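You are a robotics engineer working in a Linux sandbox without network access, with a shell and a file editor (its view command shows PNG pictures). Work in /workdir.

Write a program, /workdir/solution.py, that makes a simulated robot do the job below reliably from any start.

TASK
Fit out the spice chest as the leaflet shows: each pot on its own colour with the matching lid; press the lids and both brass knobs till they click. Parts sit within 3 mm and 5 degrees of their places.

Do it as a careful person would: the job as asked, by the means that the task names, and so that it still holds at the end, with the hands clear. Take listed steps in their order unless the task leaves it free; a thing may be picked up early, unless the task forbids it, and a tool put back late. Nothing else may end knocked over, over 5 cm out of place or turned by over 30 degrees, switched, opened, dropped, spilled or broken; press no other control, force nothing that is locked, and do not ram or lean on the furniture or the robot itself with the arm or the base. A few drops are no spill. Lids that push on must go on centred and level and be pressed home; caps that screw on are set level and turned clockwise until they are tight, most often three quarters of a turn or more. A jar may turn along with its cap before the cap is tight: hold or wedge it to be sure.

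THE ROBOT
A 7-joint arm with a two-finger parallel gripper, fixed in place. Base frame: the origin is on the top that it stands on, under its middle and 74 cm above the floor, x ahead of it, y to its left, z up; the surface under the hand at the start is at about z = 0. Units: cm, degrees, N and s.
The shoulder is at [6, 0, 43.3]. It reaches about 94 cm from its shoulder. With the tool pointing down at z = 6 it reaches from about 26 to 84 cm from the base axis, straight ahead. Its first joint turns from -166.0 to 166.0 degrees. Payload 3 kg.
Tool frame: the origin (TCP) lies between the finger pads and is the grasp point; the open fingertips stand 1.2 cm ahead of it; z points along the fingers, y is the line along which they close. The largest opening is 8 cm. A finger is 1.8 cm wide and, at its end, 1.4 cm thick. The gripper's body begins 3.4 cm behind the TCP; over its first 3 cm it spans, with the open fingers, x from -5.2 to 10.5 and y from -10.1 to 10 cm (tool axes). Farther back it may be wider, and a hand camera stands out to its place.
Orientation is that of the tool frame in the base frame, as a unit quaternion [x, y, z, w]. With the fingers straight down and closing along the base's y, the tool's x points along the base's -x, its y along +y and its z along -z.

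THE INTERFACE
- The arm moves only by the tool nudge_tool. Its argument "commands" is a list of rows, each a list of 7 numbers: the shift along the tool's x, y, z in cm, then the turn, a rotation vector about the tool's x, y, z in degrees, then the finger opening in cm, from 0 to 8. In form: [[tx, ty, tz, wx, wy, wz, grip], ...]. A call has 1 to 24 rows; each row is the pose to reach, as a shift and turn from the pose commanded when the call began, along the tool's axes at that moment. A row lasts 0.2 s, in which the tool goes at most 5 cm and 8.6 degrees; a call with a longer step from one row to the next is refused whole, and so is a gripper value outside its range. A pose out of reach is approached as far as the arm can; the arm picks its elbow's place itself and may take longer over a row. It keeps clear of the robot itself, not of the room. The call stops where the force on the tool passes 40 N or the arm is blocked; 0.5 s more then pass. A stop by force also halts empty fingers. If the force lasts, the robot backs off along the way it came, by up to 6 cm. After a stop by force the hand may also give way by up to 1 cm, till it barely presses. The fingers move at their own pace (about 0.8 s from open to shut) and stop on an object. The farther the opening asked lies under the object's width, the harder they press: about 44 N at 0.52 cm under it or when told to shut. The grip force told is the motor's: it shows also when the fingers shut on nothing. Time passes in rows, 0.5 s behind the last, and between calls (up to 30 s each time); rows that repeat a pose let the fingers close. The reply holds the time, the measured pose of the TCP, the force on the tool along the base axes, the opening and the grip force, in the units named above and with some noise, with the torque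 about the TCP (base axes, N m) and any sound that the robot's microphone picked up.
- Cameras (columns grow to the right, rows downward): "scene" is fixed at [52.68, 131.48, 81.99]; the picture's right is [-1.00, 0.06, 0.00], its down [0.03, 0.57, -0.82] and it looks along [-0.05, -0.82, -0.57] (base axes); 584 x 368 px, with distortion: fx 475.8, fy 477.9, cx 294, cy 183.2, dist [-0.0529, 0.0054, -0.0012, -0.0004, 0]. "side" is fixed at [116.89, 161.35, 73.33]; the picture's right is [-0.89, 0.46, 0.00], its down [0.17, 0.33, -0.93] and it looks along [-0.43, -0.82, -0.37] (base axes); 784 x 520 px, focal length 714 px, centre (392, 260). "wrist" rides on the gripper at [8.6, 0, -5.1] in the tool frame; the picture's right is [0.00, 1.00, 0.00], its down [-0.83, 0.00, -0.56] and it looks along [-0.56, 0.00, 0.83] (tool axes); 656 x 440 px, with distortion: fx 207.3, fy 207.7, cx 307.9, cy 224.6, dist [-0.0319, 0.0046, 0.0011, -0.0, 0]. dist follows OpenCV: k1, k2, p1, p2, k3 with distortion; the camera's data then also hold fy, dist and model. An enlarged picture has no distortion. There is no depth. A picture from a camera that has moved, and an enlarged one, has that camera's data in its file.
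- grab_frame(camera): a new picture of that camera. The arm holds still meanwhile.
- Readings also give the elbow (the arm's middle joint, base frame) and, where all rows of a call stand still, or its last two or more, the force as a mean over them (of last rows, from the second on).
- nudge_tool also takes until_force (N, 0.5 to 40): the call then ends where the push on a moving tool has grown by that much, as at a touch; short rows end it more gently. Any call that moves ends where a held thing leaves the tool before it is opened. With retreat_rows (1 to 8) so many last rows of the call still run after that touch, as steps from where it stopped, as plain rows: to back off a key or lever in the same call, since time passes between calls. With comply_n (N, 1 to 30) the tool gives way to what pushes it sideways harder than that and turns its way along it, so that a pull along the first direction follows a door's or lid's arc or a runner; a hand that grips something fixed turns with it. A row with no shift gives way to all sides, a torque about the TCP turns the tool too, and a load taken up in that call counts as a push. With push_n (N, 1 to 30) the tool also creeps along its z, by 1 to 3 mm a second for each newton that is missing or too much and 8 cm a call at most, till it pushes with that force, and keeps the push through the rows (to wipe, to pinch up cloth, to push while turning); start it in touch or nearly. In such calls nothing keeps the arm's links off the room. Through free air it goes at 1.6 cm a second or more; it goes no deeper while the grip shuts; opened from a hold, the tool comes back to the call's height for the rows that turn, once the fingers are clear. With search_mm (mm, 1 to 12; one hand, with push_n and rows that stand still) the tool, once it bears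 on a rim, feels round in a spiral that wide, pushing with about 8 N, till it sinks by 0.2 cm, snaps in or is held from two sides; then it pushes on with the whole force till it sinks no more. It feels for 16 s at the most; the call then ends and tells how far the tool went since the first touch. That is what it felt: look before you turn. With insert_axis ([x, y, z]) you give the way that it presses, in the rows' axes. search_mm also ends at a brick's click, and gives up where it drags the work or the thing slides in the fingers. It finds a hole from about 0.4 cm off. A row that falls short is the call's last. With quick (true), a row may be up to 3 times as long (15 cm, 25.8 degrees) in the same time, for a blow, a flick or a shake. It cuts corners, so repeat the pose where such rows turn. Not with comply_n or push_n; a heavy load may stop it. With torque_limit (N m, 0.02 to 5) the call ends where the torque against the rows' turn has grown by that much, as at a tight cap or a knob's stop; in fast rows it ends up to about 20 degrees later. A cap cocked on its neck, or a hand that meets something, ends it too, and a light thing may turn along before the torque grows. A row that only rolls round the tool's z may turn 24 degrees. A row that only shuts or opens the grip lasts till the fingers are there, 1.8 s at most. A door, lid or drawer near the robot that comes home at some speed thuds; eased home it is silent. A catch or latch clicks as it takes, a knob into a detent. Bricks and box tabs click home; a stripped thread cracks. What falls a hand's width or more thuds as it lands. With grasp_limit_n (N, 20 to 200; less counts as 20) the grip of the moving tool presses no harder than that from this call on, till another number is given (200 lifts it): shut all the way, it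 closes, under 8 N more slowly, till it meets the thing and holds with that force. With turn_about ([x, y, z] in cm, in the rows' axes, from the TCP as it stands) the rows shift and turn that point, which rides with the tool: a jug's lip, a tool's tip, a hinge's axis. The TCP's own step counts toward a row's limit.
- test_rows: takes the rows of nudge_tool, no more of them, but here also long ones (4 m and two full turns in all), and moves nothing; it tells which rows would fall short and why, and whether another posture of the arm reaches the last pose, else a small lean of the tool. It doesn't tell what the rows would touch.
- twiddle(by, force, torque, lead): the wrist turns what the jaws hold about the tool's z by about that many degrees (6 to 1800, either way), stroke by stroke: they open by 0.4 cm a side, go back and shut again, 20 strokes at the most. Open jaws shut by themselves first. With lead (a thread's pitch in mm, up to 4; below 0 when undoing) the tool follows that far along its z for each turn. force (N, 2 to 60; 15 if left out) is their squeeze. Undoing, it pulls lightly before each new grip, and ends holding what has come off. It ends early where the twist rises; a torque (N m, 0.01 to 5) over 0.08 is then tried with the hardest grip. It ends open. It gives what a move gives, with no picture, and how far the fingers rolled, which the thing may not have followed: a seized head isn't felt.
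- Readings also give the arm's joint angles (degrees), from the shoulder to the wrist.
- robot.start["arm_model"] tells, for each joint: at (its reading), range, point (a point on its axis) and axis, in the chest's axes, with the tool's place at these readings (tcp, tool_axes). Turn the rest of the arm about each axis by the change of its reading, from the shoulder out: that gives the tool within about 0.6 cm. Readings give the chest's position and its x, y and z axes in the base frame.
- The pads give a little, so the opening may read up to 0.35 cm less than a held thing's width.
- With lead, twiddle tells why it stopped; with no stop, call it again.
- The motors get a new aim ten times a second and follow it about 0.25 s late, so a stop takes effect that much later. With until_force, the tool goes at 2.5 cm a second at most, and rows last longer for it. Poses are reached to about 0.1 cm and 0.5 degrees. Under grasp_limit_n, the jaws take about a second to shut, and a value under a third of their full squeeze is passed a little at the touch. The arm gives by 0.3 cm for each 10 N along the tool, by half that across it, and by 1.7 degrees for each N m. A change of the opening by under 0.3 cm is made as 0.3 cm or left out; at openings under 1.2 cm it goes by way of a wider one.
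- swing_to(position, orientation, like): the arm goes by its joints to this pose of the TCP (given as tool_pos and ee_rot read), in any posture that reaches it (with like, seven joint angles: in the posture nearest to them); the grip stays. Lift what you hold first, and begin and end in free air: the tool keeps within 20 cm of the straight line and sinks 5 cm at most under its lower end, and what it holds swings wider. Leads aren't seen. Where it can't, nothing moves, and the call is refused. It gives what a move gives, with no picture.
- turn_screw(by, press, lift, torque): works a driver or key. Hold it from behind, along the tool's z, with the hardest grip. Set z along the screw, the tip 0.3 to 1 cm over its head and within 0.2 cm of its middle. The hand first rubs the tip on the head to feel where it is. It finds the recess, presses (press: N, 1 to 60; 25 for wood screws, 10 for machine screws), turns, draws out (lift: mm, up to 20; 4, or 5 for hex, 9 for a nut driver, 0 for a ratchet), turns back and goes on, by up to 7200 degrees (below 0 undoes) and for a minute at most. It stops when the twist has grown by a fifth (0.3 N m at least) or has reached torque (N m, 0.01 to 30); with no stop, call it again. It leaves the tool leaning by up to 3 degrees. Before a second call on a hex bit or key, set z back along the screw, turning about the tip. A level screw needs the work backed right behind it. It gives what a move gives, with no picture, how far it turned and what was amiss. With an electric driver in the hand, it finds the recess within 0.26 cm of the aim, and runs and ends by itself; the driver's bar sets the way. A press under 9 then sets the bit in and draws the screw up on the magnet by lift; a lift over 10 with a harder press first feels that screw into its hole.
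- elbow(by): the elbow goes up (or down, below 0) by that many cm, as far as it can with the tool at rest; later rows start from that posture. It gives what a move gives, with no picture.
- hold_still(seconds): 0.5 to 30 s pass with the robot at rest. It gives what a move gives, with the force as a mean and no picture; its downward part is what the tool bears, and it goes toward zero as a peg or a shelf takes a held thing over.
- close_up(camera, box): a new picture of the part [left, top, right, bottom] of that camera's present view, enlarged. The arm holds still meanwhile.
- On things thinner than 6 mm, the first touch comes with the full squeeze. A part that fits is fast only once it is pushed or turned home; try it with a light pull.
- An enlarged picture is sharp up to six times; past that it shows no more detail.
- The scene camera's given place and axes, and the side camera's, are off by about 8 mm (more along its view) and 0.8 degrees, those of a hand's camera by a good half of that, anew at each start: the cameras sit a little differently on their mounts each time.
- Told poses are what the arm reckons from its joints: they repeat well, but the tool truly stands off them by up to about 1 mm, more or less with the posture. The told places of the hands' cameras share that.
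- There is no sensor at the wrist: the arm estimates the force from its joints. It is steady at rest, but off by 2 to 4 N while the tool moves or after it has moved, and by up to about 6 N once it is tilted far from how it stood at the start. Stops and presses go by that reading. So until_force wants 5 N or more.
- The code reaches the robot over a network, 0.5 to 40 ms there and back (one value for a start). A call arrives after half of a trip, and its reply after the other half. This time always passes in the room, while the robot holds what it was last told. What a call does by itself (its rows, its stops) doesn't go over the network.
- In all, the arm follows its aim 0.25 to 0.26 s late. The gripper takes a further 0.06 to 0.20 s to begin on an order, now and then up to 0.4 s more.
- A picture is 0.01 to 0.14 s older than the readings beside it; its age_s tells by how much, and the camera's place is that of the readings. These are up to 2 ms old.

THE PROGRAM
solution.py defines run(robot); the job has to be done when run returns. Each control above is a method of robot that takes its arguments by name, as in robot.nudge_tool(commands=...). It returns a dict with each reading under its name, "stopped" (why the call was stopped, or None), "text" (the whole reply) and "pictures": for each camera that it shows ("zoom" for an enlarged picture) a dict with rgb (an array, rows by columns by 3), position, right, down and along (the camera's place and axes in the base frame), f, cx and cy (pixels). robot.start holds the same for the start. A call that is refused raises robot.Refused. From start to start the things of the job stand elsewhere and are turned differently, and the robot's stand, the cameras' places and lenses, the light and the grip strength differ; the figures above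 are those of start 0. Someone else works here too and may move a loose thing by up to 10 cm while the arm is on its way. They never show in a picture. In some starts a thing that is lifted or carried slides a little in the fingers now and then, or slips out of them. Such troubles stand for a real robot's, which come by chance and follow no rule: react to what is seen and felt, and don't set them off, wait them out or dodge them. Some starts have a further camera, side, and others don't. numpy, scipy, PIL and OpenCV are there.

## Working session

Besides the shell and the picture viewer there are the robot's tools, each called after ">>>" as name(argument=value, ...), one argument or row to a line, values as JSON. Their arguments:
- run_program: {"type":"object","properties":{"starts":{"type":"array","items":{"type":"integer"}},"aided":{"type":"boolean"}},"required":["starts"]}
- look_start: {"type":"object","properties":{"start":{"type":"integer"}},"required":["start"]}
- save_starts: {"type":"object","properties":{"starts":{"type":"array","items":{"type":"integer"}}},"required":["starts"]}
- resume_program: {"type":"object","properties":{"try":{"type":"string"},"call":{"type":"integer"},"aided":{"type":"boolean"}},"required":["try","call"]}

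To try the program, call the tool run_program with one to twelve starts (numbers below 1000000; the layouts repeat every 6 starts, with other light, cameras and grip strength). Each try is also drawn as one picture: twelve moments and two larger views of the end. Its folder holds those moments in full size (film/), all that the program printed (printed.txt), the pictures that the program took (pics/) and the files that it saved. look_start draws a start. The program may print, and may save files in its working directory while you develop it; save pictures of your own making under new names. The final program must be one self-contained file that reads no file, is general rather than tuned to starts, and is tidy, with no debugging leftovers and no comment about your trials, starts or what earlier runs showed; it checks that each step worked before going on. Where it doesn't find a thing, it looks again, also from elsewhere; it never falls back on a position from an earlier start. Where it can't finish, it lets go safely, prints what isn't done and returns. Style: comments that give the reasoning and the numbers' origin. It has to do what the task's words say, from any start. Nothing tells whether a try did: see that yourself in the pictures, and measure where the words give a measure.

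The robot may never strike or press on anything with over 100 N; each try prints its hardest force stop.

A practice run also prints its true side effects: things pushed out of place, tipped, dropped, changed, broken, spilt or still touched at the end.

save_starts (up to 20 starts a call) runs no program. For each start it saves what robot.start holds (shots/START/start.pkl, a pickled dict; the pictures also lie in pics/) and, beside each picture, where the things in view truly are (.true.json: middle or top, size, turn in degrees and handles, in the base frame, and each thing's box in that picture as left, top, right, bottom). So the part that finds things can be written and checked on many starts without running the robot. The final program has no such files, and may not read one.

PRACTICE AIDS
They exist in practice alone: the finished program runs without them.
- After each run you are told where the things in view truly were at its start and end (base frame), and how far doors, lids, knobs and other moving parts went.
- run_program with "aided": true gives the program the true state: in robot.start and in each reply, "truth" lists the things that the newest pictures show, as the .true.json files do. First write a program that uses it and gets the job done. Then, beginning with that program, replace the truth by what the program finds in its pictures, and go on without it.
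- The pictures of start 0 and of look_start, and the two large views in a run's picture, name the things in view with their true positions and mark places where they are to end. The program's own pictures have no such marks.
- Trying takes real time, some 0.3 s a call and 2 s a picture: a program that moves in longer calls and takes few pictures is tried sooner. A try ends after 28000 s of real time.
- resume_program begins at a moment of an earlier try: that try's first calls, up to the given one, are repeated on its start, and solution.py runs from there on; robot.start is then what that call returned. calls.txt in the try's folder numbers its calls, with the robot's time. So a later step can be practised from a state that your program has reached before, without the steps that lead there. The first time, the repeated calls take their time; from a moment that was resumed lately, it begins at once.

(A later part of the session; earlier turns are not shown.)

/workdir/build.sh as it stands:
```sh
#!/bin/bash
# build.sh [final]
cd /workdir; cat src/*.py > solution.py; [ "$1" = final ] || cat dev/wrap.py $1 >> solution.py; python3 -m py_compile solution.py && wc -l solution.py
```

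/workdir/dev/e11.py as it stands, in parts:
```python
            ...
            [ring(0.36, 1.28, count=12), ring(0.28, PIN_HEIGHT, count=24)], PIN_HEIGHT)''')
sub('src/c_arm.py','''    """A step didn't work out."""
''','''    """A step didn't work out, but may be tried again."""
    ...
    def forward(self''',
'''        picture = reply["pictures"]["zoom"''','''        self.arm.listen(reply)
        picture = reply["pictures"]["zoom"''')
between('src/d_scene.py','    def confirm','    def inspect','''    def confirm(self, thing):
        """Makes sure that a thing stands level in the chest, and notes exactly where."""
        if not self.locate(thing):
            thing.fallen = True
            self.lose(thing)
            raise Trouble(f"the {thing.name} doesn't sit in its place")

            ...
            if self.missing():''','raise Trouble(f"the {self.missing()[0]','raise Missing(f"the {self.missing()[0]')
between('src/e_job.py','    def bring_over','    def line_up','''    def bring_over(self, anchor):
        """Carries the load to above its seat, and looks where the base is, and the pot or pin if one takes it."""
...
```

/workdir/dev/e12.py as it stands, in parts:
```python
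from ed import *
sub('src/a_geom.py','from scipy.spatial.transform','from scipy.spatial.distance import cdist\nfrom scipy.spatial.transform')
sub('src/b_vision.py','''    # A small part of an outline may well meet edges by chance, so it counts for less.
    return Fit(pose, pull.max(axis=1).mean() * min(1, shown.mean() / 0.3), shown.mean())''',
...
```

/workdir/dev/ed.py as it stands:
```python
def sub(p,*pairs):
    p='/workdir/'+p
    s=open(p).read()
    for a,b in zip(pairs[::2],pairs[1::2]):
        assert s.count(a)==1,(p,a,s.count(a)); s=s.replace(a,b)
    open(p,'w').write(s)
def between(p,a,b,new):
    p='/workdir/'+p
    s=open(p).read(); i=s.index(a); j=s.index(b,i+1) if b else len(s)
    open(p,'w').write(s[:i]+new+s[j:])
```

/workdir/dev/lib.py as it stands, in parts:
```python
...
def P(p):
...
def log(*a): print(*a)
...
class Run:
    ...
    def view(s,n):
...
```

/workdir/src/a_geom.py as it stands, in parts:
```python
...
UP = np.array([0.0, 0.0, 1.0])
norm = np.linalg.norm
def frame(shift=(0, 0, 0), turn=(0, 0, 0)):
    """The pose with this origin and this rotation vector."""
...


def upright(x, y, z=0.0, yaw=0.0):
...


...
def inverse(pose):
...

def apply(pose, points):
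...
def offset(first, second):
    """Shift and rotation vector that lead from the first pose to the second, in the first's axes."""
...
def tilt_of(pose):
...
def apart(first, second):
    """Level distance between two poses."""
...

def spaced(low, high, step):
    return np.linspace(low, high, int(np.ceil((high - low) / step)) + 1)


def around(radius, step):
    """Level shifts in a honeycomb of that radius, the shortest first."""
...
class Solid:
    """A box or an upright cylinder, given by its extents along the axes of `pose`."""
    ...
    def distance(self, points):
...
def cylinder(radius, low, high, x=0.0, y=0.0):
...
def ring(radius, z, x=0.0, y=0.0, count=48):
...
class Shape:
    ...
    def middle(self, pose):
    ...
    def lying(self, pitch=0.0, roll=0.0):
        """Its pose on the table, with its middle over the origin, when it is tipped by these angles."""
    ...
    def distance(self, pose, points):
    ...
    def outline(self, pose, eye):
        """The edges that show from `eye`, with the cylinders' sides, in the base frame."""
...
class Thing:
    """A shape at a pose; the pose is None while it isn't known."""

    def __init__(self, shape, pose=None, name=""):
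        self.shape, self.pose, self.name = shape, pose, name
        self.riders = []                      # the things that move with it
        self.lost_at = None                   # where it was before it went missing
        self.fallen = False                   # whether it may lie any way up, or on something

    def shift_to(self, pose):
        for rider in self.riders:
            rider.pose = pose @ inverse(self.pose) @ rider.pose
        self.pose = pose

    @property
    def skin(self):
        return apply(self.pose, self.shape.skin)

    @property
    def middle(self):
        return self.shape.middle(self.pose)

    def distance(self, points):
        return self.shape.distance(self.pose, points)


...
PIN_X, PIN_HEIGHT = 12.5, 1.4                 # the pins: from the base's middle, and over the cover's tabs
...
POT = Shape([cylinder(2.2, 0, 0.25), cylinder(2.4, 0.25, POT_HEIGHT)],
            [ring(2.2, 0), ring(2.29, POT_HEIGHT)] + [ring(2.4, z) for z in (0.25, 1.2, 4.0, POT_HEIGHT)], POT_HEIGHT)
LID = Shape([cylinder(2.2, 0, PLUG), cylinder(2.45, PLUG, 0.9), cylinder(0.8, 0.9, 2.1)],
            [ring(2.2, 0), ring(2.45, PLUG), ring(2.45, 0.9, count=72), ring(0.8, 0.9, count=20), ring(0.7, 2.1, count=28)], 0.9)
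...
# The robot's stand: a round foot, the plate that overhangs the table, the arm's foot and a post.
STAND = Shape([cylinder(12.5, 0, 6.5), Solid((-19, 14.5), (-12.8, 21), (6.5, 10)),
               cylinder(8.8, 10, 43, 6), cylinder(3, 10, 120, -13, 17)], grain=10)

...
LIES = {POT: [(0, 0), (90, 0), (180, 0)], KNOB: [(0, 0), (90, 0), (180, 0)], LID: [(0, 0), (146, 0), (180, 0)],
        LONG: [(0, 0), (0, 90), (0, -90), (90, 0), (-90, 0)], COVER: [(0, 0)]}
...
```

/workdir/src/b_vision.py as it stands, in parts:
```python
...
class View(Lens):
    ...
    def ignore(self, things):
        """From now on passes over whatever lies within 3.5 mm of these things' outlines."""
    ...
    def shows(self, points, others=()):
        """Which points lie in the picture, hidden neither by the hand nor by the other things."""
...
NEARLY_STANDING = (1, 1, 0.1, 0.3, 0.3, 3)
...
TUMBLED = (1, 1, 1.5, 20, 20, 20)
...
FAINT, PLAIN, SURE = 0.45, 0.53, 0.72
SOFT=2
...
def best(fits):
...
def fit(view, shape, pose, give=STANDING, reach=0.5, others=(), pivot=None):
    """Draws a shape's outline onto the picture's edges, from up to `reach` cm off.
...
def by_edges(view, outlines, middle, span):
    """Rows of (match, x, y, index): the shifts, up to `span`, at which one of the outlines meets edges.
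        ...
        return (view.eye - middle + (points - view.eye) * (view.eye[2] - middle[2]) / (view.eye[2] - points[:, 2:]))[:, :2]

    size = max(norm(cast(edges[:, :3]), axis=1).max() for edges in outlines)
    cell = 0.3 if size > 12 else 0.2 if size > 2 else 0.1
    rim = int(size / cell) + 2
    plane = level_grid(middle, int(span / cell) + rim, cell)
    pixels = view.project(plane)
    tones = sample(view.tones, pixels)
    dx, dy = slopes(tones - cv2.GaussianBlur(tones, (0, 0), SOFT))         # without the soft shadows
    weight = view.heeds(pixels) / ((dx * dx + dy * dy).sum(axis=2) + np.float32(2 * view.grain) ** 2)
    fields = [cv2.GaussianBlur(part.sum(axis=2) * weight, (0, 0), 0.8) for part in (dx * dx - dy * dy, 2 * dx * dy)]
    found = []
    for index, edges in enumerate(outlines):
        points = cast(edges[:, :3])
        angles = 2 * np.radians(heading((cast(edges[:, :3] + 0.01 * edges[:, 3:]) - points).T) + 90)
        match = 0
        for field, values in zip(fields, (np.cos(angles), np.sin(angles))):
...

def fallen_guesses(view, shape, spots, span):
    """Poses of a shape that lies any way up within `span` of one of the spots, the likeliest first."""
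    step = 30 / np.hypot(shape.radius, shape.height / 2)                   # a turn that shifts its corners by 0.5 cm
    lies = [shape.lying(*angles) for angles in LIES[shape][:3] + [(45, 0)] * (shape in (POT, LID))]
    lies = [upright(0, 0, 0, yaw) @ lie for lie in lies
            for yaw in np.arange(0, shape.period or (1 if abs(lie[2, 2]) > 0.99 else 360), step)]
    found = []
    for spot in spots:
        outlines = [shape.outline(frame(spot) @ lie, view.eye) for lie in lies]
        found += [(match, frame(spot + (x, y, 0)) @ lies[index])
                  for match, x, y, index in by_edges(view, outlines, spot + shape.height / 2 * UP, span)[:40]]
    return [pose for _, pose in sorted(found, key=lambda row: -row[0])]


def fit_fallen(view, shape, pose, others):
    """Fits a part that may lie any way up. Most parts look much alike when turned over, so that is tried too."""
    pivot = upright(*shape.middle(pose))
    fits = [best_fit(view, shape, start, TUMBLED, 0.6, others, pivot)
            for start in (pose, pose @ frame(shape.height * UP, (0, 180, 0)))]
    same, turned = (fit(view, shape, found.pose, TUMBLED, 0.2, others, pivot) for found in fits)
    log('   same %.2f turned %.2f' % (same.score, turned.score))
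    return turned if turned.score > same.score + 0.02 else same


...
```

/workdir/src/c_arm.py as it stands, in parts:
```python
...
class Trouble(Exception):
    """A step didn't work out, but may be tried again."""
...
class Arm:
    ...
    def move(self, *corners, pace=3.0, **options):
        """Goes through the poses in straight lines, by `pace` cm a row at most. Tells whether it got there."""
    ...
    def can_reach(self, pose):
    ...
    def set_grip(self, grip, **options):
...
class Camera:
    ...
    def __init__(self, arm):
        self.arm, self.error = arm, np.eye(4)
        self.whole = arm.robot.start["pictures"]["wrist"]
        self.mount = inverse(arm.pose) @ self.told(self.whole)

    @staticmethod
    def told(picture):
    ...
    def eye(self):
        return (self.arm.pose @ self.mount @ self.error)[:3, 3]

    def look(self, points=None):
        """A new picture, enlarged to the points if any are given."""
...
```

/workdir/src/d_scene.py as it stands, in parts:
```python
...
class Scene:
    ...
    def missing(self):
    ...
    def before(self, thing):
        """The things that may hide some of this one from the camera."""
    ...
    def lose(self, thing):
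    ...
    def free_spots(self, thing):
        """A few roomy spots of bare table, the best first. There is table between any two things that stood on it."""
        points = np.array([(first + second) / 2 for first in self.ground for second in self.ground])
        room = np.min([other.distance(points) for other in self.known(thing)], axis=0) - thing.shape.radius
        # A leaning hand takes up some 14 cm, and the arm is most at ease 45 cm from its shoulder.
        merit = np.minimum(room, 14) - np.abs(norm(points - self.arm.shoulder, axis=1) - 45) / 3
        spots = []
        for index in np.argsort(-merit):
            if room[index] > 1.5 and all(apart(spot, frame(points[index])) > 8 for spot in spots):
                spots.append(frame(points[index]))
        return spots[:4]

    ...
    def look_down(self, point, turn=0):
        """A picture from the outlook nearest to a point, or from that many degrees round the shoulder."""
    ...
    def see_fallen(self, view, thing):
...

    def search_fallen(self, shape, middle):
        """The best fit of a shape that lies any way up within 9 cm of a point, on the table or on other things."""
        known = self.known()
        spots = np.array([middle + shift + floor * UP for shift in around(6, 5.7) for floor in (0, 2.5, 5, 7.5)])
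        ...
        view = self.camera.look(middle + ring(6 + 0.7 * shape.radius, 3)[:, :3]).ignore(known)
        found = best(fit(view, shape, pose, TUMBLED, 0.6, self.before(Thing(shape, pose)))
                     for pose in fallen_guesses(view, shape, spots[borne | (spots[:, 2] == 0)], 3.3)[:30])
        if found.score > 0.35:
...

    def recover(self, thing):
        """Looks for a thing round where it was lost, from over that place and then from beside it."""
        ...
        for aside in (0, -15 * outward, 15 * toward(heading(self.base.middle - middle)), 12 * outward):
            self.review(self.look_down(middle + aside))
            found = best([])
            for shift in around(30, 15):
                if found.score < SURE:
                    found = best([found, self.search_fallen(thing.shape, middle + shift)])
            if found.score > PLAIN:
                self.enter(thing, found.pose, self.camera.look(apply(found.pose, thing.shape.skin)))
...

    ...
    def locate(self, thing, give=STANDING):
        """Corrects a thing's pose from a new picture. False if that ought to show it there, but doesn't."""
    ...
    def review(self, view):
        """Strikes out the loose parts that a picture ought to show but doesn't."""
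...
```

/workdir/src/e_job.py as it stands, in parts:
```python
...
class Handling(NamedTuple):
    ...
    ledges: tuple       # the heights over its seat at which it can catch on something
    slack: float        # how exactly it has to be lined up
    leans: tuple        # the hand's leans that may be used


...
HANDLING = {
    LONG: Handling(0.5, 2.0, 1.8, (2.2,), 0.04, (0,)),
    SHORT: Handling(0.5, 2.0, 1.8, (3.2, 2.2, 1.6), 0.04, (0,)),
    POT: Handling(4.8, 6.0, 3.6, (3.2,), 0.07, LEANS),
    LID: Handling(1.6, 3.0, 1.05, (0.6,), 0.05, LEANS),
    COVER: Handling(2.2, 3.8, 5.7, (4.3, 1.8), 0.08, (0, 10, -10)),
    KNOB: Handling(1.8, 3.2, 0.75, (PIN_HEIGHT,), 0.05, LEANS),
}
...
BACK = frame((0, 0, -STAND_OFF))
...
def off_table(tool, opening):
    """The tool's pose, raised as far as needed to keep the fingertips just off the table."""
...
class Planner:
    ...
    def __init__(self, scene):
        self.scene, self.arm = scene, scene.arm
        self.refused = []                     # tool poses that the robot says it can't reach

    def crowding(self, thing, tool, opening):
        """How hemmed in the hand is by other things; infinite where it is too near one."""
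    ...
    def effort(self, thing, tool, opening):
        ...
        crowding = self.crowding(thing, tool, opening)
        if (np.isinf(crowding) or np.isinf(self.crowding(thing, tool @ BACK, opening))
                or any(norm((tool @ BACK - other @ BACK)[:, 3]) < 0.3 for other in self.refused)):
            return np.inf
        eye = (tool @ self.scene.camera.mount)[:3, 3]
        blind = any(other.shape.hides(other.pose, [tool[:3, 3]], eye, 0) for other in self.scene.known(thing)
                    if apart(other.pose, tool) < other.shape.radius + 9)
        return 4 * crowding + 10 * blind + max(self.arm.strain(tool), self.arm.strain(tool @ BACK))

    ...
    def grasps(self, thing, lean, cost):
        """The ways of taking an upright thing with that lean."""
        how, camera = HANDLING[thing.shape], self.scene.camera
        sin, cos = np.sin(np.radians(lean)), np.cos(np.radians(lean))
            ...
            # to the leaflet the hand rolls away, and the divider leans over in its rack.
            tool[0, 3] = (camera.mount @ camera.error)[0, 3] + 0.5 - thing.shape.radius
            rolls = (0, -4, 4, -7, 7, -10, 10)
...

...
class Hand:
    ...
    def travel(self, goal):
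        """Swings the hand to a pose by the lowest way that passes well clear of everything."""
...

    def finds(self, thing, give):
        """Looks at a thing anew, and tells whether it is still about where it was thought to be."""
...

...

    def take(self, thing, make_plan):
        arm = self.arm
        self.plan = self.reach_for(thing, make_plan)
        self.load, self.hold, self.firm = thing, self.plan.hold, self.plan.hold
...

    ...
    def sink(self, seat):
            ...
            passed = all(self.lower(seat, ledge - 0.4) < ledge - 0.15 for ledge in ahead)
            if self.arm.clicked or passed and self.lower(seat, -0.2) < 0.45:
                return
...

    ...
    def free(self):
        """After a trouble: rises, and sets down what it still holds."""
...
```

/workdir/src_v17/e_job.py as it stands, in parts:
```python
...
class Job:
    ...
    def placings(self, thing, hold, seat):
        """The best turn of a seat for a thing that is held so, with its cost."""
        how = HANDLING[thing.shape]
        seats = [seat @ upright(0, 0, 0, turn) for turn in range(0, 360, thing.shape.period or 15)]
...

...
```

```bash
cd /workdir/dev && cat > /tmp/e.py <<'E'
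import sys; sys.path.insert(0,'/workdir/dev')
from ed import *
sub('src/b_vision.py','SOFT=2\n','','(0, 0), SOFT))         #','(0, 0), 2))            #')
between('src/b_vision.py','def fallen_guesses','def fit_fallen','''def fallen_guesses(view, shape, spots, span):
    """For each way that a shape can lie or lean, its likeliest poses within `span` of one of the spots."""
    step = 30 / np.hypot(shape.radius, shape.height / 2)                   # a turn that shifts its corners by 0.5 cm
    for lie in (shape.lying(*angles) for angles in LIES[shape][:3] + [(45, 0)] * (shape in (POT, LID))):
        poses = [upright(0, 0, 0, yaw) @ lie for yaw in np.arange(0, shape.period or (1 if abs(lie[2, 2]) > 0.99 else 360), step)]
        found = []
        for spot in spots:
            outlines = [shape.outline(frame(spot) @ pose, view.eye) for pose in poses]
            found += [(match, frame(spot + (x, y, 0)) @ poses[index])
                      for match, x, y, index in by_edges(view, outlines, spot + shape.middle(lie), span)[:10]]
        yield from (pose for _, pose in sorted(found, key=lambda row: -row[0])[:10])


''')
sub('src/a_geom.py','''Solid((-19, 14.5), (-12.8, 21), (6.5, 10)),
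               cylinder(8.8, 10''','''Solid((-19, 14.7), (-13.2, 21), (6.5, 10.3)),
               cylinder(8.3, 10''')
sub('src/d_scene.py','3.3)[:30])','3.3))',
'''np.minimum(room, 14) - np.abs(norm(points - self.arm.shoulder, axis=1) - 45) / 3''','''np.minimum(room, 14) - ((norm(points - self.arm.shoulder, axis=1) - 45) / 8) ** 2''',
'''            if room[index] > 1.5 and all(apart(spot, frame(points[index])) > 8 for spot in spots):''',
'''            if merit[index] > merit.max() - 7 and room[index] > 1.5 and all(apart(spot, frame(points[index])) > 8 for spot in spots):''')
sub('src/e_job.py','''    slack: float ''','''    tight: float        # the height over its seat below which it has to be pushed
    slack: float ''',
'(2.2,), 0.04','(2.2,), 0.45, 0.04','1.6), 0.04','1.6), 0.45, 0.04','(3.2,), 0.07','(3.2,), 0.45, 0.07','(0.6,), 0.05','(0.6,), 0.45, 0.05','1.8), 0.08','1.8), 0.45, 0.08','(PIN_HEIGHT,), 0.05','(PIN_HEIGHT,), 0.9, 0.05',
'-0.2) < 0.45:','-0.2) < how.tight:',
"        self.refused = []                     # tool poses that the robot says it can't reach","        self.failed = []                      # tool poses at which the hand couldn't get round a thing",
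'''        if (np.isinf(crowding) or np.isinf(self.crowding(thing, tool @ BACK, opening))
                or any(norm((tool @ BACK - other @ BACK)[:, 3]) < 0.3 for other in self.refused)):
            return np.inf
        eye = (tool @ self.scene.camera.mount)[:3, 3]
''','''        if np.isinf(crowding) or np.isinf(self.crowding(thing, tool @ BACK, opening)):
            return np.inf
        failures = sum(norm((tool @ BACK - other @ BACK)[:, 3]) < 0.3 for other in self.failed)
        eye = (tool @ self.scene.camera.mount)[:3, 3]
''','10 * blind + max','10 * (blind + failures) + max',
'(camera.mount @ camera.error)[0, 3]','self.scene.camera.mount[0, 3]','how, camera = HANDLING[thing.shape], self.scene.camera','how = HANDLING[thing.shape]')
sub('src/c_arm.py','''        self.mount = inverse(arm.pose) @ self.told(self.whole)
''','''        self.told_mount = inverse(arm.pose) @ self.told(self.whole)
''','''    @property
    def eye(self):
        return (self.arm.pose @ self.mount @ self.error)[:3, 3]
''','''    @property
    def mount(self):
        return self.told_mount @ self.error

    @property
    def eye(self):
        return (self.arm.pose @ self.mount)[:3, 3]
''','self.arm.pose @ self.mount @ self.error)\n        box','self.arm.pose @ self.mount)\n        box')
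between('src/e_job.py','    def finds(self','    def take(self','''    def still_there(self, thing, give):
        """Looks at a thing anew, and tells whether it is about where it was thought to be."""
        thought = thing.pose
        return self.scene.locate(thing, give) and norm(offset(thought, thing.pose) / (1, 1, 1, 10, 10, 10)) < 0.6

    def close_in(self, thing, goal):
        """Goes from the stand-off to the grasp. Comes back if it is stopped, or the thing isn't between the fingers."""
        arm = self.arm
        if arm.can_reach(goal):
            arm.move(goal @ frame((0, 0, -3.5)), goal, pace=0.5, until_force=12)
            if norm(offset(arm.pose, goal)[:3]) < 0.4 and self.still_there(thing, NEARLY_STANDING):
                return True
            arm.move(goal @ BACK)
        self.planner.failed.append(goal)
        return False

    def reach_for(self, thing, make_plan):
        """Brings the open fingers round a thing, and returns the plan by which it did."""
        scene, tilt = self.scene, tilt_of(thing.pose)
        for _ in range(4):
            plan = make_plan()
            if np.isinf(plan.cost):
                raise Trouble("there is no room for the hand")
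            log('PLAN', thing.name, P(thing.pose), '%.1f' % plan.cost, P(plan.seat), P(plan.seat @ inverse(plan.hold)), P(thing.pose @ plan.grasp))
            self.arm.set_grip(plan.opening)
            self.travel(thing.pose @ plan.grasp @ BACK)
            # Someone may have moved it, or its neighbours, since it was last seen.
            thought = thing.pose
            scene.review(scene.camera.look())
            if not scene.missing() and not scene.locate(thing):
                scene.lose(thing)
            if scene.missing() or abs(tilt_of(thing.pose) - tilt) > 8:
                raise Trouble("things aren't as they were last seen")
            if is_near(thought, thing.pose) and self.close_in(thing, off_table(thing.pose @ plan.grasp, plan.opening)):
                return plan
        raise Trouble("the fingers can't get round it")

''')
between('src/e_job.py','    def still_there','    def close_in','')
sub('src/e_job.py','''        arm = self.arm
        if arm.can_reach(goal):''','''        arm, thought = self.arm, thing.pose
        if arm.can_reach(goal):''','''norm(offset(arm.pose, goal)[:3]) < 0.4 and self.still_there(thing, NEARLY_STANDING):''','''is_near(arm.pose, goal) and self.scene.locate(thing, NEARLY_STANDING) and is_near(thought, thing.pose):''')
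sub('src/a_geom.py','''def spaced(''','''def is_near(first, second):
    """Whether two poses agree to 5 mm or 5 degrees, which is less than the open fingers leave free."""
    return norm(offset(first, second) / (1, 1, 1, 10, 10, 10)) < 0.5


def spaced(''')
E
python3 /tmp/e.py; cat l3.py l1.py
```

```text
from lib import *
import lib
D=[]
for s in '2 5 7 13 016_start1 016_start4 016_start14'.split():
    R=Run(s); D+=[(R.view(f[0]),f,R.args(f)) for f in R.F if f[5]=='locate' and f[1]=='PIN' and f[4][1]>0]
for r0,r,h in ((.35,.28,.07),(.35,.28,.15),(.35,.25,.1),(.35,.3,.1),(.37,.29,.08),(.37,.29,.15),(.38,.3,.12),(.36,.27,.2)):
    sh=Shape([cylinder(r0,0,1.4-h),cylinder(r,1.4-h,1.4)],[ring(r,1.4,count=24),ring(r0,1.4-h,count=12)],1.4)
    rs=[best_fit(v,sh,f[2],**dict(a,reach=.8)) for v,f,a in D]
    print(r0,r,h,np.array([x[1] for x in rs]),np.array([apart(x[0],f[2]) for x,(v,f,a) in zip(rs,D)]))
from lib import *
import lib,collections
S=collections.defaultdict(list)
for s in sys.argv[1:]:
    R=Run(s); t=time.time(); n=0
    for f in R.F:
        if f[5]=='locate' and f[1]!='?':
            v=R.view(f[0]); a=R.args(f); sh=getattr(lib,f[1]); pts=apply(f[2],sh.skin[::3])
            a['others']=[o for o in a['others'] if o.shape.hides(o.pose,pts,v.eye,1.2).any()]; a['reach']=.8
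            r=best_fit(v,sh,f[2],**a); n+=1; d=norm(apply(r[0],sh.key*UP)[:2]-apply(f[4][0],sh.key*UP)[:2])
            S[f[1],a['give'][2]].append(r[1])
            if d>.12 or r[1]<.5: print(s,f[0],f[1],a['give'][2],'d%.2f old %.2f new %.2f v%.2f'%(d,f[4][1],r[1],r[2]),offset(f[2],r[0]))
    print(s,n,'%.0fs'%(time.time()-t))
print({k:'%.2f/%.2f'%(min(v),np.median(v)) for k,v in sorted(S.items())})
```

```bash
cd /workdir/dev && (python3 l1.py 2 5 > /tmp/a.txt 2>&1 & python3 l1.py 7 13 10 > /tmp/b.txt 2>&1; wait); cat /tmp/a.txt /tmp/b.txt | cut -c1-700; cd ..; ./lg 0 | grep -n -E "TROUBLE|FALLEN|PLAN white pot" | ./sh 150 | head -40
```

```text
2 52 LONG 0.5 d0.16 old 0.93 new 0.92 v0.95 [-0.2  -0.09  0.22 -1.36  0.93 -0.08]
2 240 BASE 0.03 d0.00 old 0.00 new 0.00 v0.00 [ 0.  0. -0. -0.  0.  0.]
2 260 PIN 0.03 d0.00 old 0.00 new 0.00 v0.00 [ 0. -0.  0.  0.  0. -0.]
2 265 KNOB 0.5 d0.26 old 0.92 new 0.00 v0.00 [ 0. -0.  0.  0.  0. -0.]
2 74 32s
5 243 BASE 0.03 d0.00 old 0.00 new 0.00 v0.00 [ 0.  0.  0.  0. -0. -0.]
5 74 35s
{('BASE', 0.03): '0.00/0.85', ('COVER', 0.001): '0.81/0.83', ('COVER', 0.1): '0.81/0.81', ('COVER', 0.5): '0.87/0.87', ('KNOB', 0.001): '0.88/0.93', ('KNOB', 0.1): '0.91/0.93', ('KNOB', 0.5): '0.00/0.85', ('LID', 0.001): '0.85/0.91', ('LID', 0.1): '0.79/0.87', ('LID', 0.5): '0.85/0.92', ('LONG', 0.001): '0.89/0.91', ('LONG', 0.1): '0.77/0.83', ('LONG', 0.5): '0.92/0.93', ('PIN', 0.03): '0.00/0.67', ('POT', 0.001): '0.81/0.85', ('POT', 0.03): '0.77/0.84', ('POT', 0.1): '0.87/0.90', ('POT', 0.5): '0.90/0.93', ('SHORT', 0.001): '0.90/0.92', ('SHORT', 0.1): '0.83/0.91', ('SHORT', 0.5): '0.95/0.95'}
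7 259 BASE 0.03 d0.00 old 0.00 new 0.00 v0.00 [ 0. -0.  0. -0. -0.  0.]
7 294 PIN 0.03 d0.12 old 0.50 new 0.55 v1.00 [0.01 0.01 0.   0.   0.   0.  ]
7 298 KNOB 0.5 d0.15 old 0.41 new 0.73 v1.00 [ 0.13 -0.04  0.3   0.1  -0.35  0.  ]
7 80 36s
13 66 LONG 0.5 d0.21 old 0.87 new 0.87 v0.97 [-0.37 -0.07  0.46 -0.01  1.71 -0.09]
13 268 BASE 0.03 d0.00 old 0.00 new 0.00 v0.00 [ 0.  0.  0.  0. -0.  0.]
13 72 34s
10 251 BASE 0.03 d0.00 old 0.00 new 0.00 v0.00 [ 0.  0.  0. -0. -0.  0.]
10 259 KNOB 0.1 d0.52 old 0.00 new 0.31 v1.00 [ 0.45 -0.25 -0.02  0.02  0.    0.  ]
10 68 30s
{('BASE', 0.03): '0.00/0.83', ('COVER', 0.001): '0.67/0.72', ('COVER', 0.1): '0.73/0.77', ('COVER', 0.5): '0.80/0.82', ('KNOB', 0.001): '0.72/0.84', ('KNOB', 0.1): '0.31/0.86', ('KNOB', 0.5): '0.73/0.80', ('LID', 0.001): '0.83/0.90', ('LID', 0.1): '0.77/0.84', ('LID', 0.5): '0.84/0.93', ('LONG', 0.001): '0.77/0.77', ('LONG', 0.1): '0.66/0.76', ('LONG', 0.5): '0.87/0.91', ('PIN', 0.03): '0.52/0.63', ('POT', 0.001): '0.68/0.88', ('POT', 0.03): '0.74/0.82', ('POT', 0.1): '0.80/0.88', ('POT', 0.5): '0.89/0.92', ('SHORT', 0.001): '0.84/0.92', ('SHORT', 0.1): '0.82/0.89', ('SHORT', 0.5): '0.90/0.94'}
185:TROUBLE first short divider it has slid in the fingers (46.35 20.76 7.42 y132.7 l-0.9) 0.42
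414:TROUBLE yellow pot things aren't as they were last seen (59.01 40.86 11.78 y74.8 l0.1) 6.01
577:PLAN white pot (57.34 54.17 0.00 y-0.00 t0.0) 1.5 (52.94 28.02 1.99 y-2.67 t0.0) (52.94 28.02 6.79 y87.3 l0.0) (57.34 54.17 4.80 y90.0 l-0.0)
589:TROUBLE white pot it slipped out of the fingers (57.37 54.05 11.05 y90.0 l-0.2) 0.09
607:FALLEN (56.46 57.79 2.40 y102.48 t90.0) s0.75 v1.00
608:PLAN white pot (56.46 57.79 2.40 y102.48 t90.0) 0.8 (57.34 51.67 2.40 y90.00 t90.0) (57.34 53.47 2.70 y90.0 l-0.0) (56.07 59.55 2.70 y102.5 l-0.0)
622:TROUBLE white pot it slipped out of the fingers (56.13 59.55 6.86 y102.5 l-0.0) 0.0
640:FALLEN (33.83 55.19 1.23 y45.0 l-90.0) s0.51 v1.00
644:FALLEN (58.29 80.28 3.36 y45.55 t43.0) s0.42 v1.00
648:FALLEN (55.33 29.57 2.40 y38.1 l-90.0) s0.34 v0.58
652:FALLEN (32.22 70.96 3.44 y-135.77 t90.0) s0.38 v1.00
656:FALLEN (88.53 76.14 5.12 y-135.2 l-39.8) s0.79 v0.47
657:TROUBLE white pot there is no room for the hand (52.56 56.22 30.97 y50.3 l12.2) 0.0
669:TROUBLE white pot there is no room for the hand (50.33 21.25 31.03 y25.9 l24.1) 0.0
681:TROUBLE white pot there is no room for the hand (50.37 21.26 31.02 y25.9 l24.1) 0.0
693:TROUBLE white pot there is no room for the hand (50.36 21.26 31.02 y25.9 l24.1) 0.0
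705:TROUBLE white pot there is no room for the hand (50.36 21.26 31.02 y25.9 l24.1) 0.0
717:TROUBLE white pot there is no room for the hand (50.36 21.26 31.02 y25.9 l24.1) 0.0
729:TROUBLE white pot there is no room for the hand (50.36 21.26 31.02 y25.9 l24.1) 0.0
741:TROUBLE white pot there is no room for the hand (50.36 21.26 31.02 y25.9 l24.1) 0.0
753:TROUBLE white pot there is no room for the hand (50.36 21.26 31.02 y25.9 l24.1) 0.0
765:TROUBLE white pot there is no room for the hand (50.36 21.26 31.02 y25.9 l24.1) 0.0
```

```bash
cd /workdir/dev && cat > /tmp/e.py <<'E'
import sys; sys.path.insert(0,'/workdir/dev')
from ed import *
between('src/d_scene.py','    def search_fallen','    def recover','''    def is_borne(self, points, gap):
        """Which points lie within that gap of the table or of a thing on it."""
        things = self.known(self.stand, self.leaflet)
        return np.min([points[:, 2]] + [thing.distance(points) for thing in things], axis=0) < gap

    def search_fallen(self, shape, middle):
        """The best fit of a shape that lies any way up within 9 cm of a point, on the table or on other things."""
        known = self.known()
        spots = np.array([middle + shift + floor * UP for shift in around(6, 5.7) for floor in (0, 2.5, 5, 7.5)])
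        view = self.camera.look(middle + ring(6 + 0.7 * shape.radius, 3)[:, :3]).ignore(known)
        fits = [fit(view, shape, pose, TUMBLED, 0.6, self.before(Thing(shape, pose)))
                for pose in fallen_guesses(view, shape, spots[self.is_borne(spots, 2.4)], 3.3)]
        found = best(found for found in fits if found.shown > 0.4)
        if found.score > 0.35:
            thing = Thing(shape, found.pose)
            found = self.see_fallen(self.camera.look(thing.skin).ignore(known), thing)
            log('FALLEN', P(found.pose), 's%.2f v%.2f' % found[1:])
            if self.is_borne(apply(found.pose, shape.skin), 1.5).any():
                return found
        return best([])

''')
sub('src/d_scene.py','''            self.review(self.look_down(middle + aside))
            found = best([])
            for shift in around(30, 15):
                if found.score < SURE:
                    found = best([found, self.search_fallen(thing.shape, middle + shift)])
''','''            view, found = self.look_down(middle + aside), best([])
            self.review(view)
            for place in middle + around(30, 15):
                if found.score < SURE and view.shows(place[None])[0] and norm((place - view.eye)[:2]) < 30:
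                    found = best([found, self.search_fallen(thing.shape, place)])
''')
E
python3 /tmp/e.py; cd ..; ./build.sh
```

```text
1772 solution.py
```

>>> run_program(
  starts=[0,16,11,19,20,21],
)

```text
start 0: the program ran to its end; ended at 885 s after 679 calls; force stops 0; side effects: none; picture: runs/020_start0/film.png
truly, at the start (base frame, cm): teak chest base middle [50.6, 21.3, 3.0], turned -138.0 degrees; long divider middle [49.4, -14.1, 2.1], turned -144.0 degrees; short divider middle [44.7, -7.6, 2.1], turned -144.0 degrees; short divider middle [47.0, -10.8, 2.1], turned -144.0 degrees; brown spice pot middle [83.3, 31.0, 2.5], turned -164.0 degrees; red spice pot middle [76.9, 23.7, 2.5], turned -171.0 degrees; yellow spice pot middle [59.3, 40.9, 2.5], turned -132.0 degrees; green spice pot middle [68.7, 30.7, 2.5], turned -132.0 degrees; black spice pot middle [67.2, 43.1, 2.5], turned -133.0 degrees; chest cover middle [63.6, 7.5, 3.9], turned -134.0 degrees; white spice pot middle [57.6, 54.1, 2.5], turned -165.0 degrees; red pot lid middle [21.1, 0.2, 1.1], turned -111.0 degrees; brown pot lid middle [29.5, 23.9, 1.1], turned -163.0 degrees; white pot lid middle [30.0, -2.4, 1.1], turned -136.0 degrees; green pot lid middle [26.7, 6.8, 1.1], turned -140.0 degrees; black pot lid middle [37.3, 5.7, 1.1], turned -169.0 degrees
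truly, at the end (base frame, cm): teak chest base middle [50.6, 21.3, 3.0], turned -138.0 degrees; long divider middle [50.5, 21.3, 3.6], turned -138.0 degrees; short divider middle [52.9, 23.5, 3.6], turned -48.0 degrees; short divider middle [48.1, 19.1, 3.6], turned -48.0 degrees; brown spice pot middle [47.9, 14.6, 4.5], turned 28.0 degrees; red spice pot middle [57.5, 23.3, 4.5], turned 170.0 degrees; yellow spice pot middle [52.8, 19.0, 4.5], turned -166.0 degrees; green spice pot middle [48.3, 23.9, 4.5], turned -104.0 degrees; black spice pot middle [43.4, 19.4, 4.5], turned -90.0 degrees; chest cover middle [50.6, 21.2, 8.1], turned -138.0 degrees; white spice pot middle [53.1, 28.2, 4.5], turned -168.0 degrees; red pot lid middle [57.5, 23.3, 7.5], turned -83.0 degrees; brown pot lid middle [47.9, 14.6, 7.5], turned -166.0 degrees; white pot lid middle [53.1, 28.2, 7.5], turned -94.0 degrees; green pot lid middle [48.3, 23.9, 7.5], turned -113.0 degrees; black pot lid middle [43.4, 19.4, 7.5], turned -159.0 degrees
The spice chest is fitted out.

start 16: the program ran to its end; ended at 947 s after 729 calls; force stops 0; side effects: none; picture: runs/020_start16/film.png
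truly, at the start (base frame, cm): teak chest base middle [48.8, 20.3, 3.0], turned -135.0 degrees; long divider middle [42.1, -13.3, 2.1], turned -145.0 degrees; short divider middle [37.5, -6.7, 2.1], turned -145.0 degrees; short divider middle [39.8, -10.0, 2.1], turned -145.0 degrees; brown spice pot middle [77.8, 45.1, 2.5], turned -119.0 degrees; red spice pot middle [73.4, 36.3, 2.5], turned -104.0 degrees; yellow spice pot middle [53.1, 41.7, 2.5], turned -144.0 degrees; green spice pot middle [59.4, 38.0, 2.5], turned -135.0 degrees; black spice pot middle [67.0, 41.4, 2.5], turned -138.0 degrees; chest cover middle [63.3, 10.5, 3.9], turned -139.0 degrees; white spice pot middle [64.1, 50.7, 2.5], turned -133.0 degrees; red pot lid middle [18.6, 14.1, 1.1], turned -167.0 degrees; brown pot lid middle [35.6, 26.8, 1.1], turned -168.0 degrees; white pot lid middle [32.6, 0.2, 1.1], turned -130.0 degrees; green pot lid middle [24.9, 3.2, 1.1], turned -113.0 degrees; black pot lid middle [39.3, 4.2, 1.1], turned -132.0 degrees
truly, at the end (base frame, cm): teak chest base middle [48.8, 20.3, 3.0], turned -135.0 degrees; long divider middle [48.8, 20.4, 3.6], turned -135.0 degrees; short divider middle [51.1, 22.7, 3.6], turned -45.0 degrees; short divider middle [46.5, 18.1, 3.6], turned -45.0 degrees; brown spice pot middle [46.5, 13.5, 4.5], turned 65.0 degrees; red spice pot middle [55.9, 22.7, 4.5], turned -134.0 degrees; yellow spice pot middle [51.2, 18.2, 4.5], turned 157.0 degrees; green spice pot middle [46.6, 22.7, 4.5], turned -120.0 degrees; black spice pot middle [41.8, 18.2, 4.5], turned -78.0 degrees; chest cover middle [48.8, 20.3, 8.1], turned -135.0 degrees; white spice pot middle [51.1, 27.3, 4.5], turned -133.0 degrees; red pot lid middle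 [55.9, 22.7, 7.5], turned -167.0 degrees; brown pot lid middle [46.5, 13.5, 7.5], turned -80.0 degrees; white pot lid middle [51.1, 27.3, 7.5], turned -85.0 degrees; green pot lid middle [46.6, 22.7, 7.5], turned -84.0 degrees; black pot lid middle [41.8, 18.2, 7.5], turned -134.0 degrees
first short divider: it has slid in the fingers
yellow pot: it slipped out of the fingers
first knob: the arm was stopped on its way
first knob: there is no room for the hand
Not done: first knob, second knob

start 11: the program ran to its end; ended at 898 s after 644 calls; force stops 0; side effects: none; picture: runs/020_start11/film.png
truly, at the start (base frame, cm): teak chest base middle [50.2, -18.6, 3.0], turned 172.0 degrees; long divider middle [21.8, -40.3, 2.1], turned -176.0 degrees; short divider middle [21.2, -32.4, 2.1], turned -176.0 degrees; short divider middle [21.5, -36.3, 2.1], turned -176.0 degrees; brown spice pot middle [82.3, -26.1, 2.5], turned 176.0 degrees; red spice pot middle [76.1, -35.4, 2.5], turned -160.0 degrees; yellow spice pot middle [69.5, -8.9, 2.5], turned -171.0 degrees; green spice pot middle [72.5, -24.1, 2.5], turned 179.0 degrees; black spice pot middle [78.5, -11.7, 2.5], turned -160.0 degrees; chest cover middle [54.4, -38.8, 3.9], turned 171.0 degrees; white spice pot middle [86.9, -5.5, 2.5], turned -176.0 degrees; red pot lid middle [23.1, -7.7, 1.1], turned -169.0 degrees; brown pot lid middle [38.4, -3.2, 1.1], turned -143.0 degrees; white pot lid middle [22.6, -25.3, 1.1], turned -164.0 degrees; green pot lid middle [22.9, -15.9, 1.1], turned 164.0 degrees; black pot lid middle [29.8, -22.9, 1.1], turned 180.0 degrees
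truly, at the end (base frame, cm): teak chest base middle [50.2, -18.6, 3.0], turned 172.0 degrees; long divider middle [50.2, -18.6, 3.6], turned 172.0 degrees; short divider middle [47.0, -18.2, 3.6], turned -98.0 degrees; short divider middle [53.4, -19.0, 3.6], turned -98.0 degrees; brown spice pot middle [43.2, -21.0, 4.5], turned 19.0 degrees; red spice pot middle [56.2, -22.6, 4.5], turned 178.0 degrees; yellow spice pot middle [49.8, -21.8, 4.5], turned 151.0 degrees; green spice pot middle [50.7, -15.3, 4.5], turned -158.0 degrees; black spice pot middle [44.3, -14.4, 4.5], turned -109.0 degrees; chest cover middle [50.2, -18.6, 8.1], turned 172.0 degrees; white spice pot middle [57.1, -16.1, 4.5], turned 56.0 degrees; red pot lid middle [56.2, -22.6, 7.5], turned -177.0 degrees; brown pot lid middle [43.2, -21.0, 7.5], turned -150.0 degrees; white pot lid middle [57.1, -16.1, 7.5], turned -111.0 degrees; green pot lid middle [50.7, -15.3, 7.5], turned -158.0 degrees; black pot lid middle [44.3, -14.4, 7.5], turned 172.0 degrees
The spice chest is fitted out.

start 19: the program ran to its end; ended at 62 s after 69 calls; force stops 0; side effects: sc long is still touched; picture: runs/020_start19/film.png
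truly, at the start (base frame, cm): teak chest base middle [40.4, -20.5, 3.0], turned -179.0 degrees; long divider middle [21.1, -41.3, 2.1], turned -178.0 degrees; short divider middle [20.7, -33.3, 2.1], turned -178.0 degrees; short divider middle [20.9, -37.3, 2.1], turned -178.0 degrees; brown spice pot middle [78.9, -31.6, 2.5], turned -164.0 degrees; red spice pot middle [69.9, -31.3, 2.5], turned -166.0 degrees; yellow spice pot middle [56.0, -3.0, 2.5], turned -161.0 degrees; green spice pot middle [60.8, -16.1, 2.5], turned 178.0 degrees; black spice pot middle [68.7, -9.9, 2.5], turned -179.0 degrees; chest cover middle [50.7, -38.2, 3.9], turned 180.0 degrees; white spice pot middle [79.6, -15.2, 2.5], turned 153.0 degrees; red pot lid middle [17.1, -6.3, 1.1], turned -171.0 degrees; brown pot lid middle [28.5, -5.9, 1.1], turned 174.0 degrees; white pot lid middle [10.6, -27.4, 1.1], turned -167.0 degrees; green pot lid middle [17.7, -14.6, 1.1], turned -143.0 degrees; black pot lid middle [20.8, -23.9, 1.1], turned -174.0 degrees
truly, at the end (base frame, cm): teak chest base middle [40.4, -20.5, 3.0], turned -179.0 degrees; long divider middle [40.4, -20.6, 19.4], turned 1.0 degrees; short divider middle [20.7, -33.3, 2.1], turned -177.0 degrees; short divider middle [20.9, -37.3, 2.1], turned -177.0 degrees; brown spice pot middle [78.9, -31.6, 2.5], turned -164.0 degrees; red spice pot middle [69.9, -31.3, 2.5], turned -166.0 degrees; yellow spice pot middle [56.0, -3.0, 2.5], turned -161.0 degrees; green spice pot middle [60.8, -16.1, 2.5], turned 178.0 degrees; black spice pot middle [68.7, -9.9, 2.5], turned -179.0 degrees; chest cover middle [50.7, -38.2, 3.9], turned 180.0 degrees; white spice pot middle [79.6, -15.2, 2.5], turned 153.0 degrees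; red pot lid middle [17.1, -6.3, 1.1], turned -171.0 degrees; brown pot lid middle [28.5, -5.9, 1.1], turned 174.0 degrees; white pot lid middle [10.6, -27.4, 1.1], turned -167.0 degrees; green pot lid middle [17.7, -14.6, 1.1], turned -143.0 degrees; black pot lid middle [20.8, -23.9, 1.1], turned -174.0 degrees
long divider: it has slid in the fingers
long divider: there is nowhere to set it down
TypeError: 'NoneType' object is not subscriptable

start 20: the program ran to its end; ended at 867 s after 645 calls; force stops 0; side effects: none; picture: runs/020_start20/film.png
truly, at the start (base frame, cm): teak chest base middle [49.7, 20.6, 3.0], turned -141.0 degrees; long divider middle [42.4, -12.4, 2.1], turned -148.0 degrees; short divider middle [38.2, -5.6, 2.1], turned -148.0 degrees; short divider middle [40.3, -9.0, 2.1], turned -148.0 degrees; brown spice pot middle [79.6, 41.7, 2.5], turned -165.0 degrees; red spice pot middle [76.7, 25.5, 2.5], turned -120.0 degrees; yellow spice pot middle [60.1, 39.8, 2.5], turned -133.0 degrees; green spice pot middle [64.1, 33.3, 2.5], turned -148.0 degrees; black spice pot middle [53.0, 47.9, 2.5], turned -105.0 degrees; chest cover middle [64.9, 7.9, 3.9], turned -137.0 degrees; white spice pot middle [61.2, 54.8, 2.5], turned -130.0 degrees; red pot lid middle [19.4, 0.3, 1.1], turned -148.0 degrees; brown pot lid middle [31.9, 26.0, 1.1], turned -164.0 degrees; white pot lid middle [33.4, -0.2, 1.1], turned -124.0 degrees; green pot lid middle [20.1, 11.2, 1.1], turned -170.0 degrees; black pot lid middle [36.9, 6.3, 1.1], turned -131.0 degrees
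truly, at the end (base frame, cm): teak chest base middle [49.7, 20.6, 3.0], turned -141.0 degrees; long divider middle [49.7, 20.6, 3.6], turned -141.0 degrees; short divider middle [52.3, 22.7, 3.6], turned -51.0 degrees; short divider middle [47.2, 18.6, 3.6], turned -51.0 degrees; brown spice pot middle [46.8, 14.0, 4.5], turned 9.0 degrees; red spice pot middle [56.9, 22.2, 4.5], turned -140.0 degrees; yellow spice pot middle [51.9, 18.2, 4.5], turned 176.0 degrees; green spice pot middle [47.6, 23.2, 4.5], turned -139.0 degrees; black spice pot middle [42.6, 19.0, 4.5], turned -66.0 degrees; chest cover middle [49.7, 20.6, 8.1], turned -141.0 degrees; white spice pot middle [52.8, 27.4, 4.5], turned -135.0 degrees; red pot lid middle [56.9, 22.2, 7.5], turned -124.0 degrees; brown pot lid middle [46.8, 14.0, 7.5], turned -80.0 degrees; white pot lid middle [52.8, 27.4, 7.5], turned -85.0 degrees; green pot lid middle [47.6, 23.2, 7.5], turned -161.0 degrees; black pot lid middle [42.6, 19.0, 7.5], turned -123.0 degrees
The spice chest is fitted out.

start 21: the program ran to its end; ended at 1024 s after 722 calls; force stops 0; side effects: none; picture: runs/020_start21/film.png
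truly, at the start (base frame, cm): teak chest base middle [48.1, 20.8, 3.0], turned -139.0 degrees; long divider middle [41.9, -13.7, 2.1], turned -136.0 degrees; short divider middle [36.3, -7.9, 2.1], turned -136.0 degrees; short divider middle [39.1, -10.8, 2.1], turned -136.0 degrees; brown spice pot middle [82.6, 31.8, 2.5], turned -140.0 degrees; red spice pot middle [70.9, 38.0, 2.5], turned -140.0 degrees; yellow spice pot middle [47.2, 38.0, 2.5], turned -134.0 degrees; green spice pot middle [61.4, 37.5, 2.5], turned -125.0 degrees; black spice pot middle [56.8, 49.2, 2.5], turned -113.0 degrees; chest cover middle [65.3, 7.7, 3.9], turned -133.0 degrees; white spice pot middle [72.2, 54.4, 2.5], turned -159.0 degrees; red pot lid middle [20.4, -1.9, 1.1], turned -111.0 degrees; brown pot lid middle [30.8, 11.2, 1.1], turned -125.0 degrees; white pot lid middle [33.6, 0.0, 1.1], turned -136.0 degrees; green pot lid middle [27.2, 21.6, 1.1], turned -156.0 degrees; black pot lid middle [38.7, 4.4, 1.1], turned -135.0 degrees
truly, at the end (base frame, cm): teak chest base middle [48.1, 20.8, 3.0], turned -139.0 degrees; long divider middle [48.2, 20.8, 3.6], turned -139.0 degrees; short divider middle [50.6, 23.0, 3.6], turned -49.0 degrees; short divider middle [45.8, 18.7, 3.6], turned -49.0 degrees; brown spice pot middle [45.5, 14.2, 4.5], turned 52.0 degrees; red spice pot middle [55.2, 22.7, 4.5], turned -174.0 degrees; yellow spice pot middle [50.3, 18.5, 4.5], turned 178.0 degrees; green spice pot middle [46.0, 23.3, 4.5], turned -129.0 degrees; black spice pot middle [41.2, 19.1, 4.5], turned -71.0 degrees; chest cover middle [48.2, 20.9, 8.1], turned -138.0 degrees; white spice pot middle [51.0, 27.7, 4.5], turned 62.0 degrees; red pot lid middle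 [55.2, 22.7, 7.5], turned -72.0 degrees; brown pot lid middle [45.5, 14.2, 7.5], turned -143.0 degrees; white pot lid middle [51.0, 27.7, 7.5], turned -95.0 degrees; green pot lid middle [46.0, 23.3, 7.5], turned -145.0 degrees; black pot lid middle [41.2, 19.1, 7.5], turned -153.0 degrees
second knob: the fingers can't get round it
The spice chest is fitted out.
```

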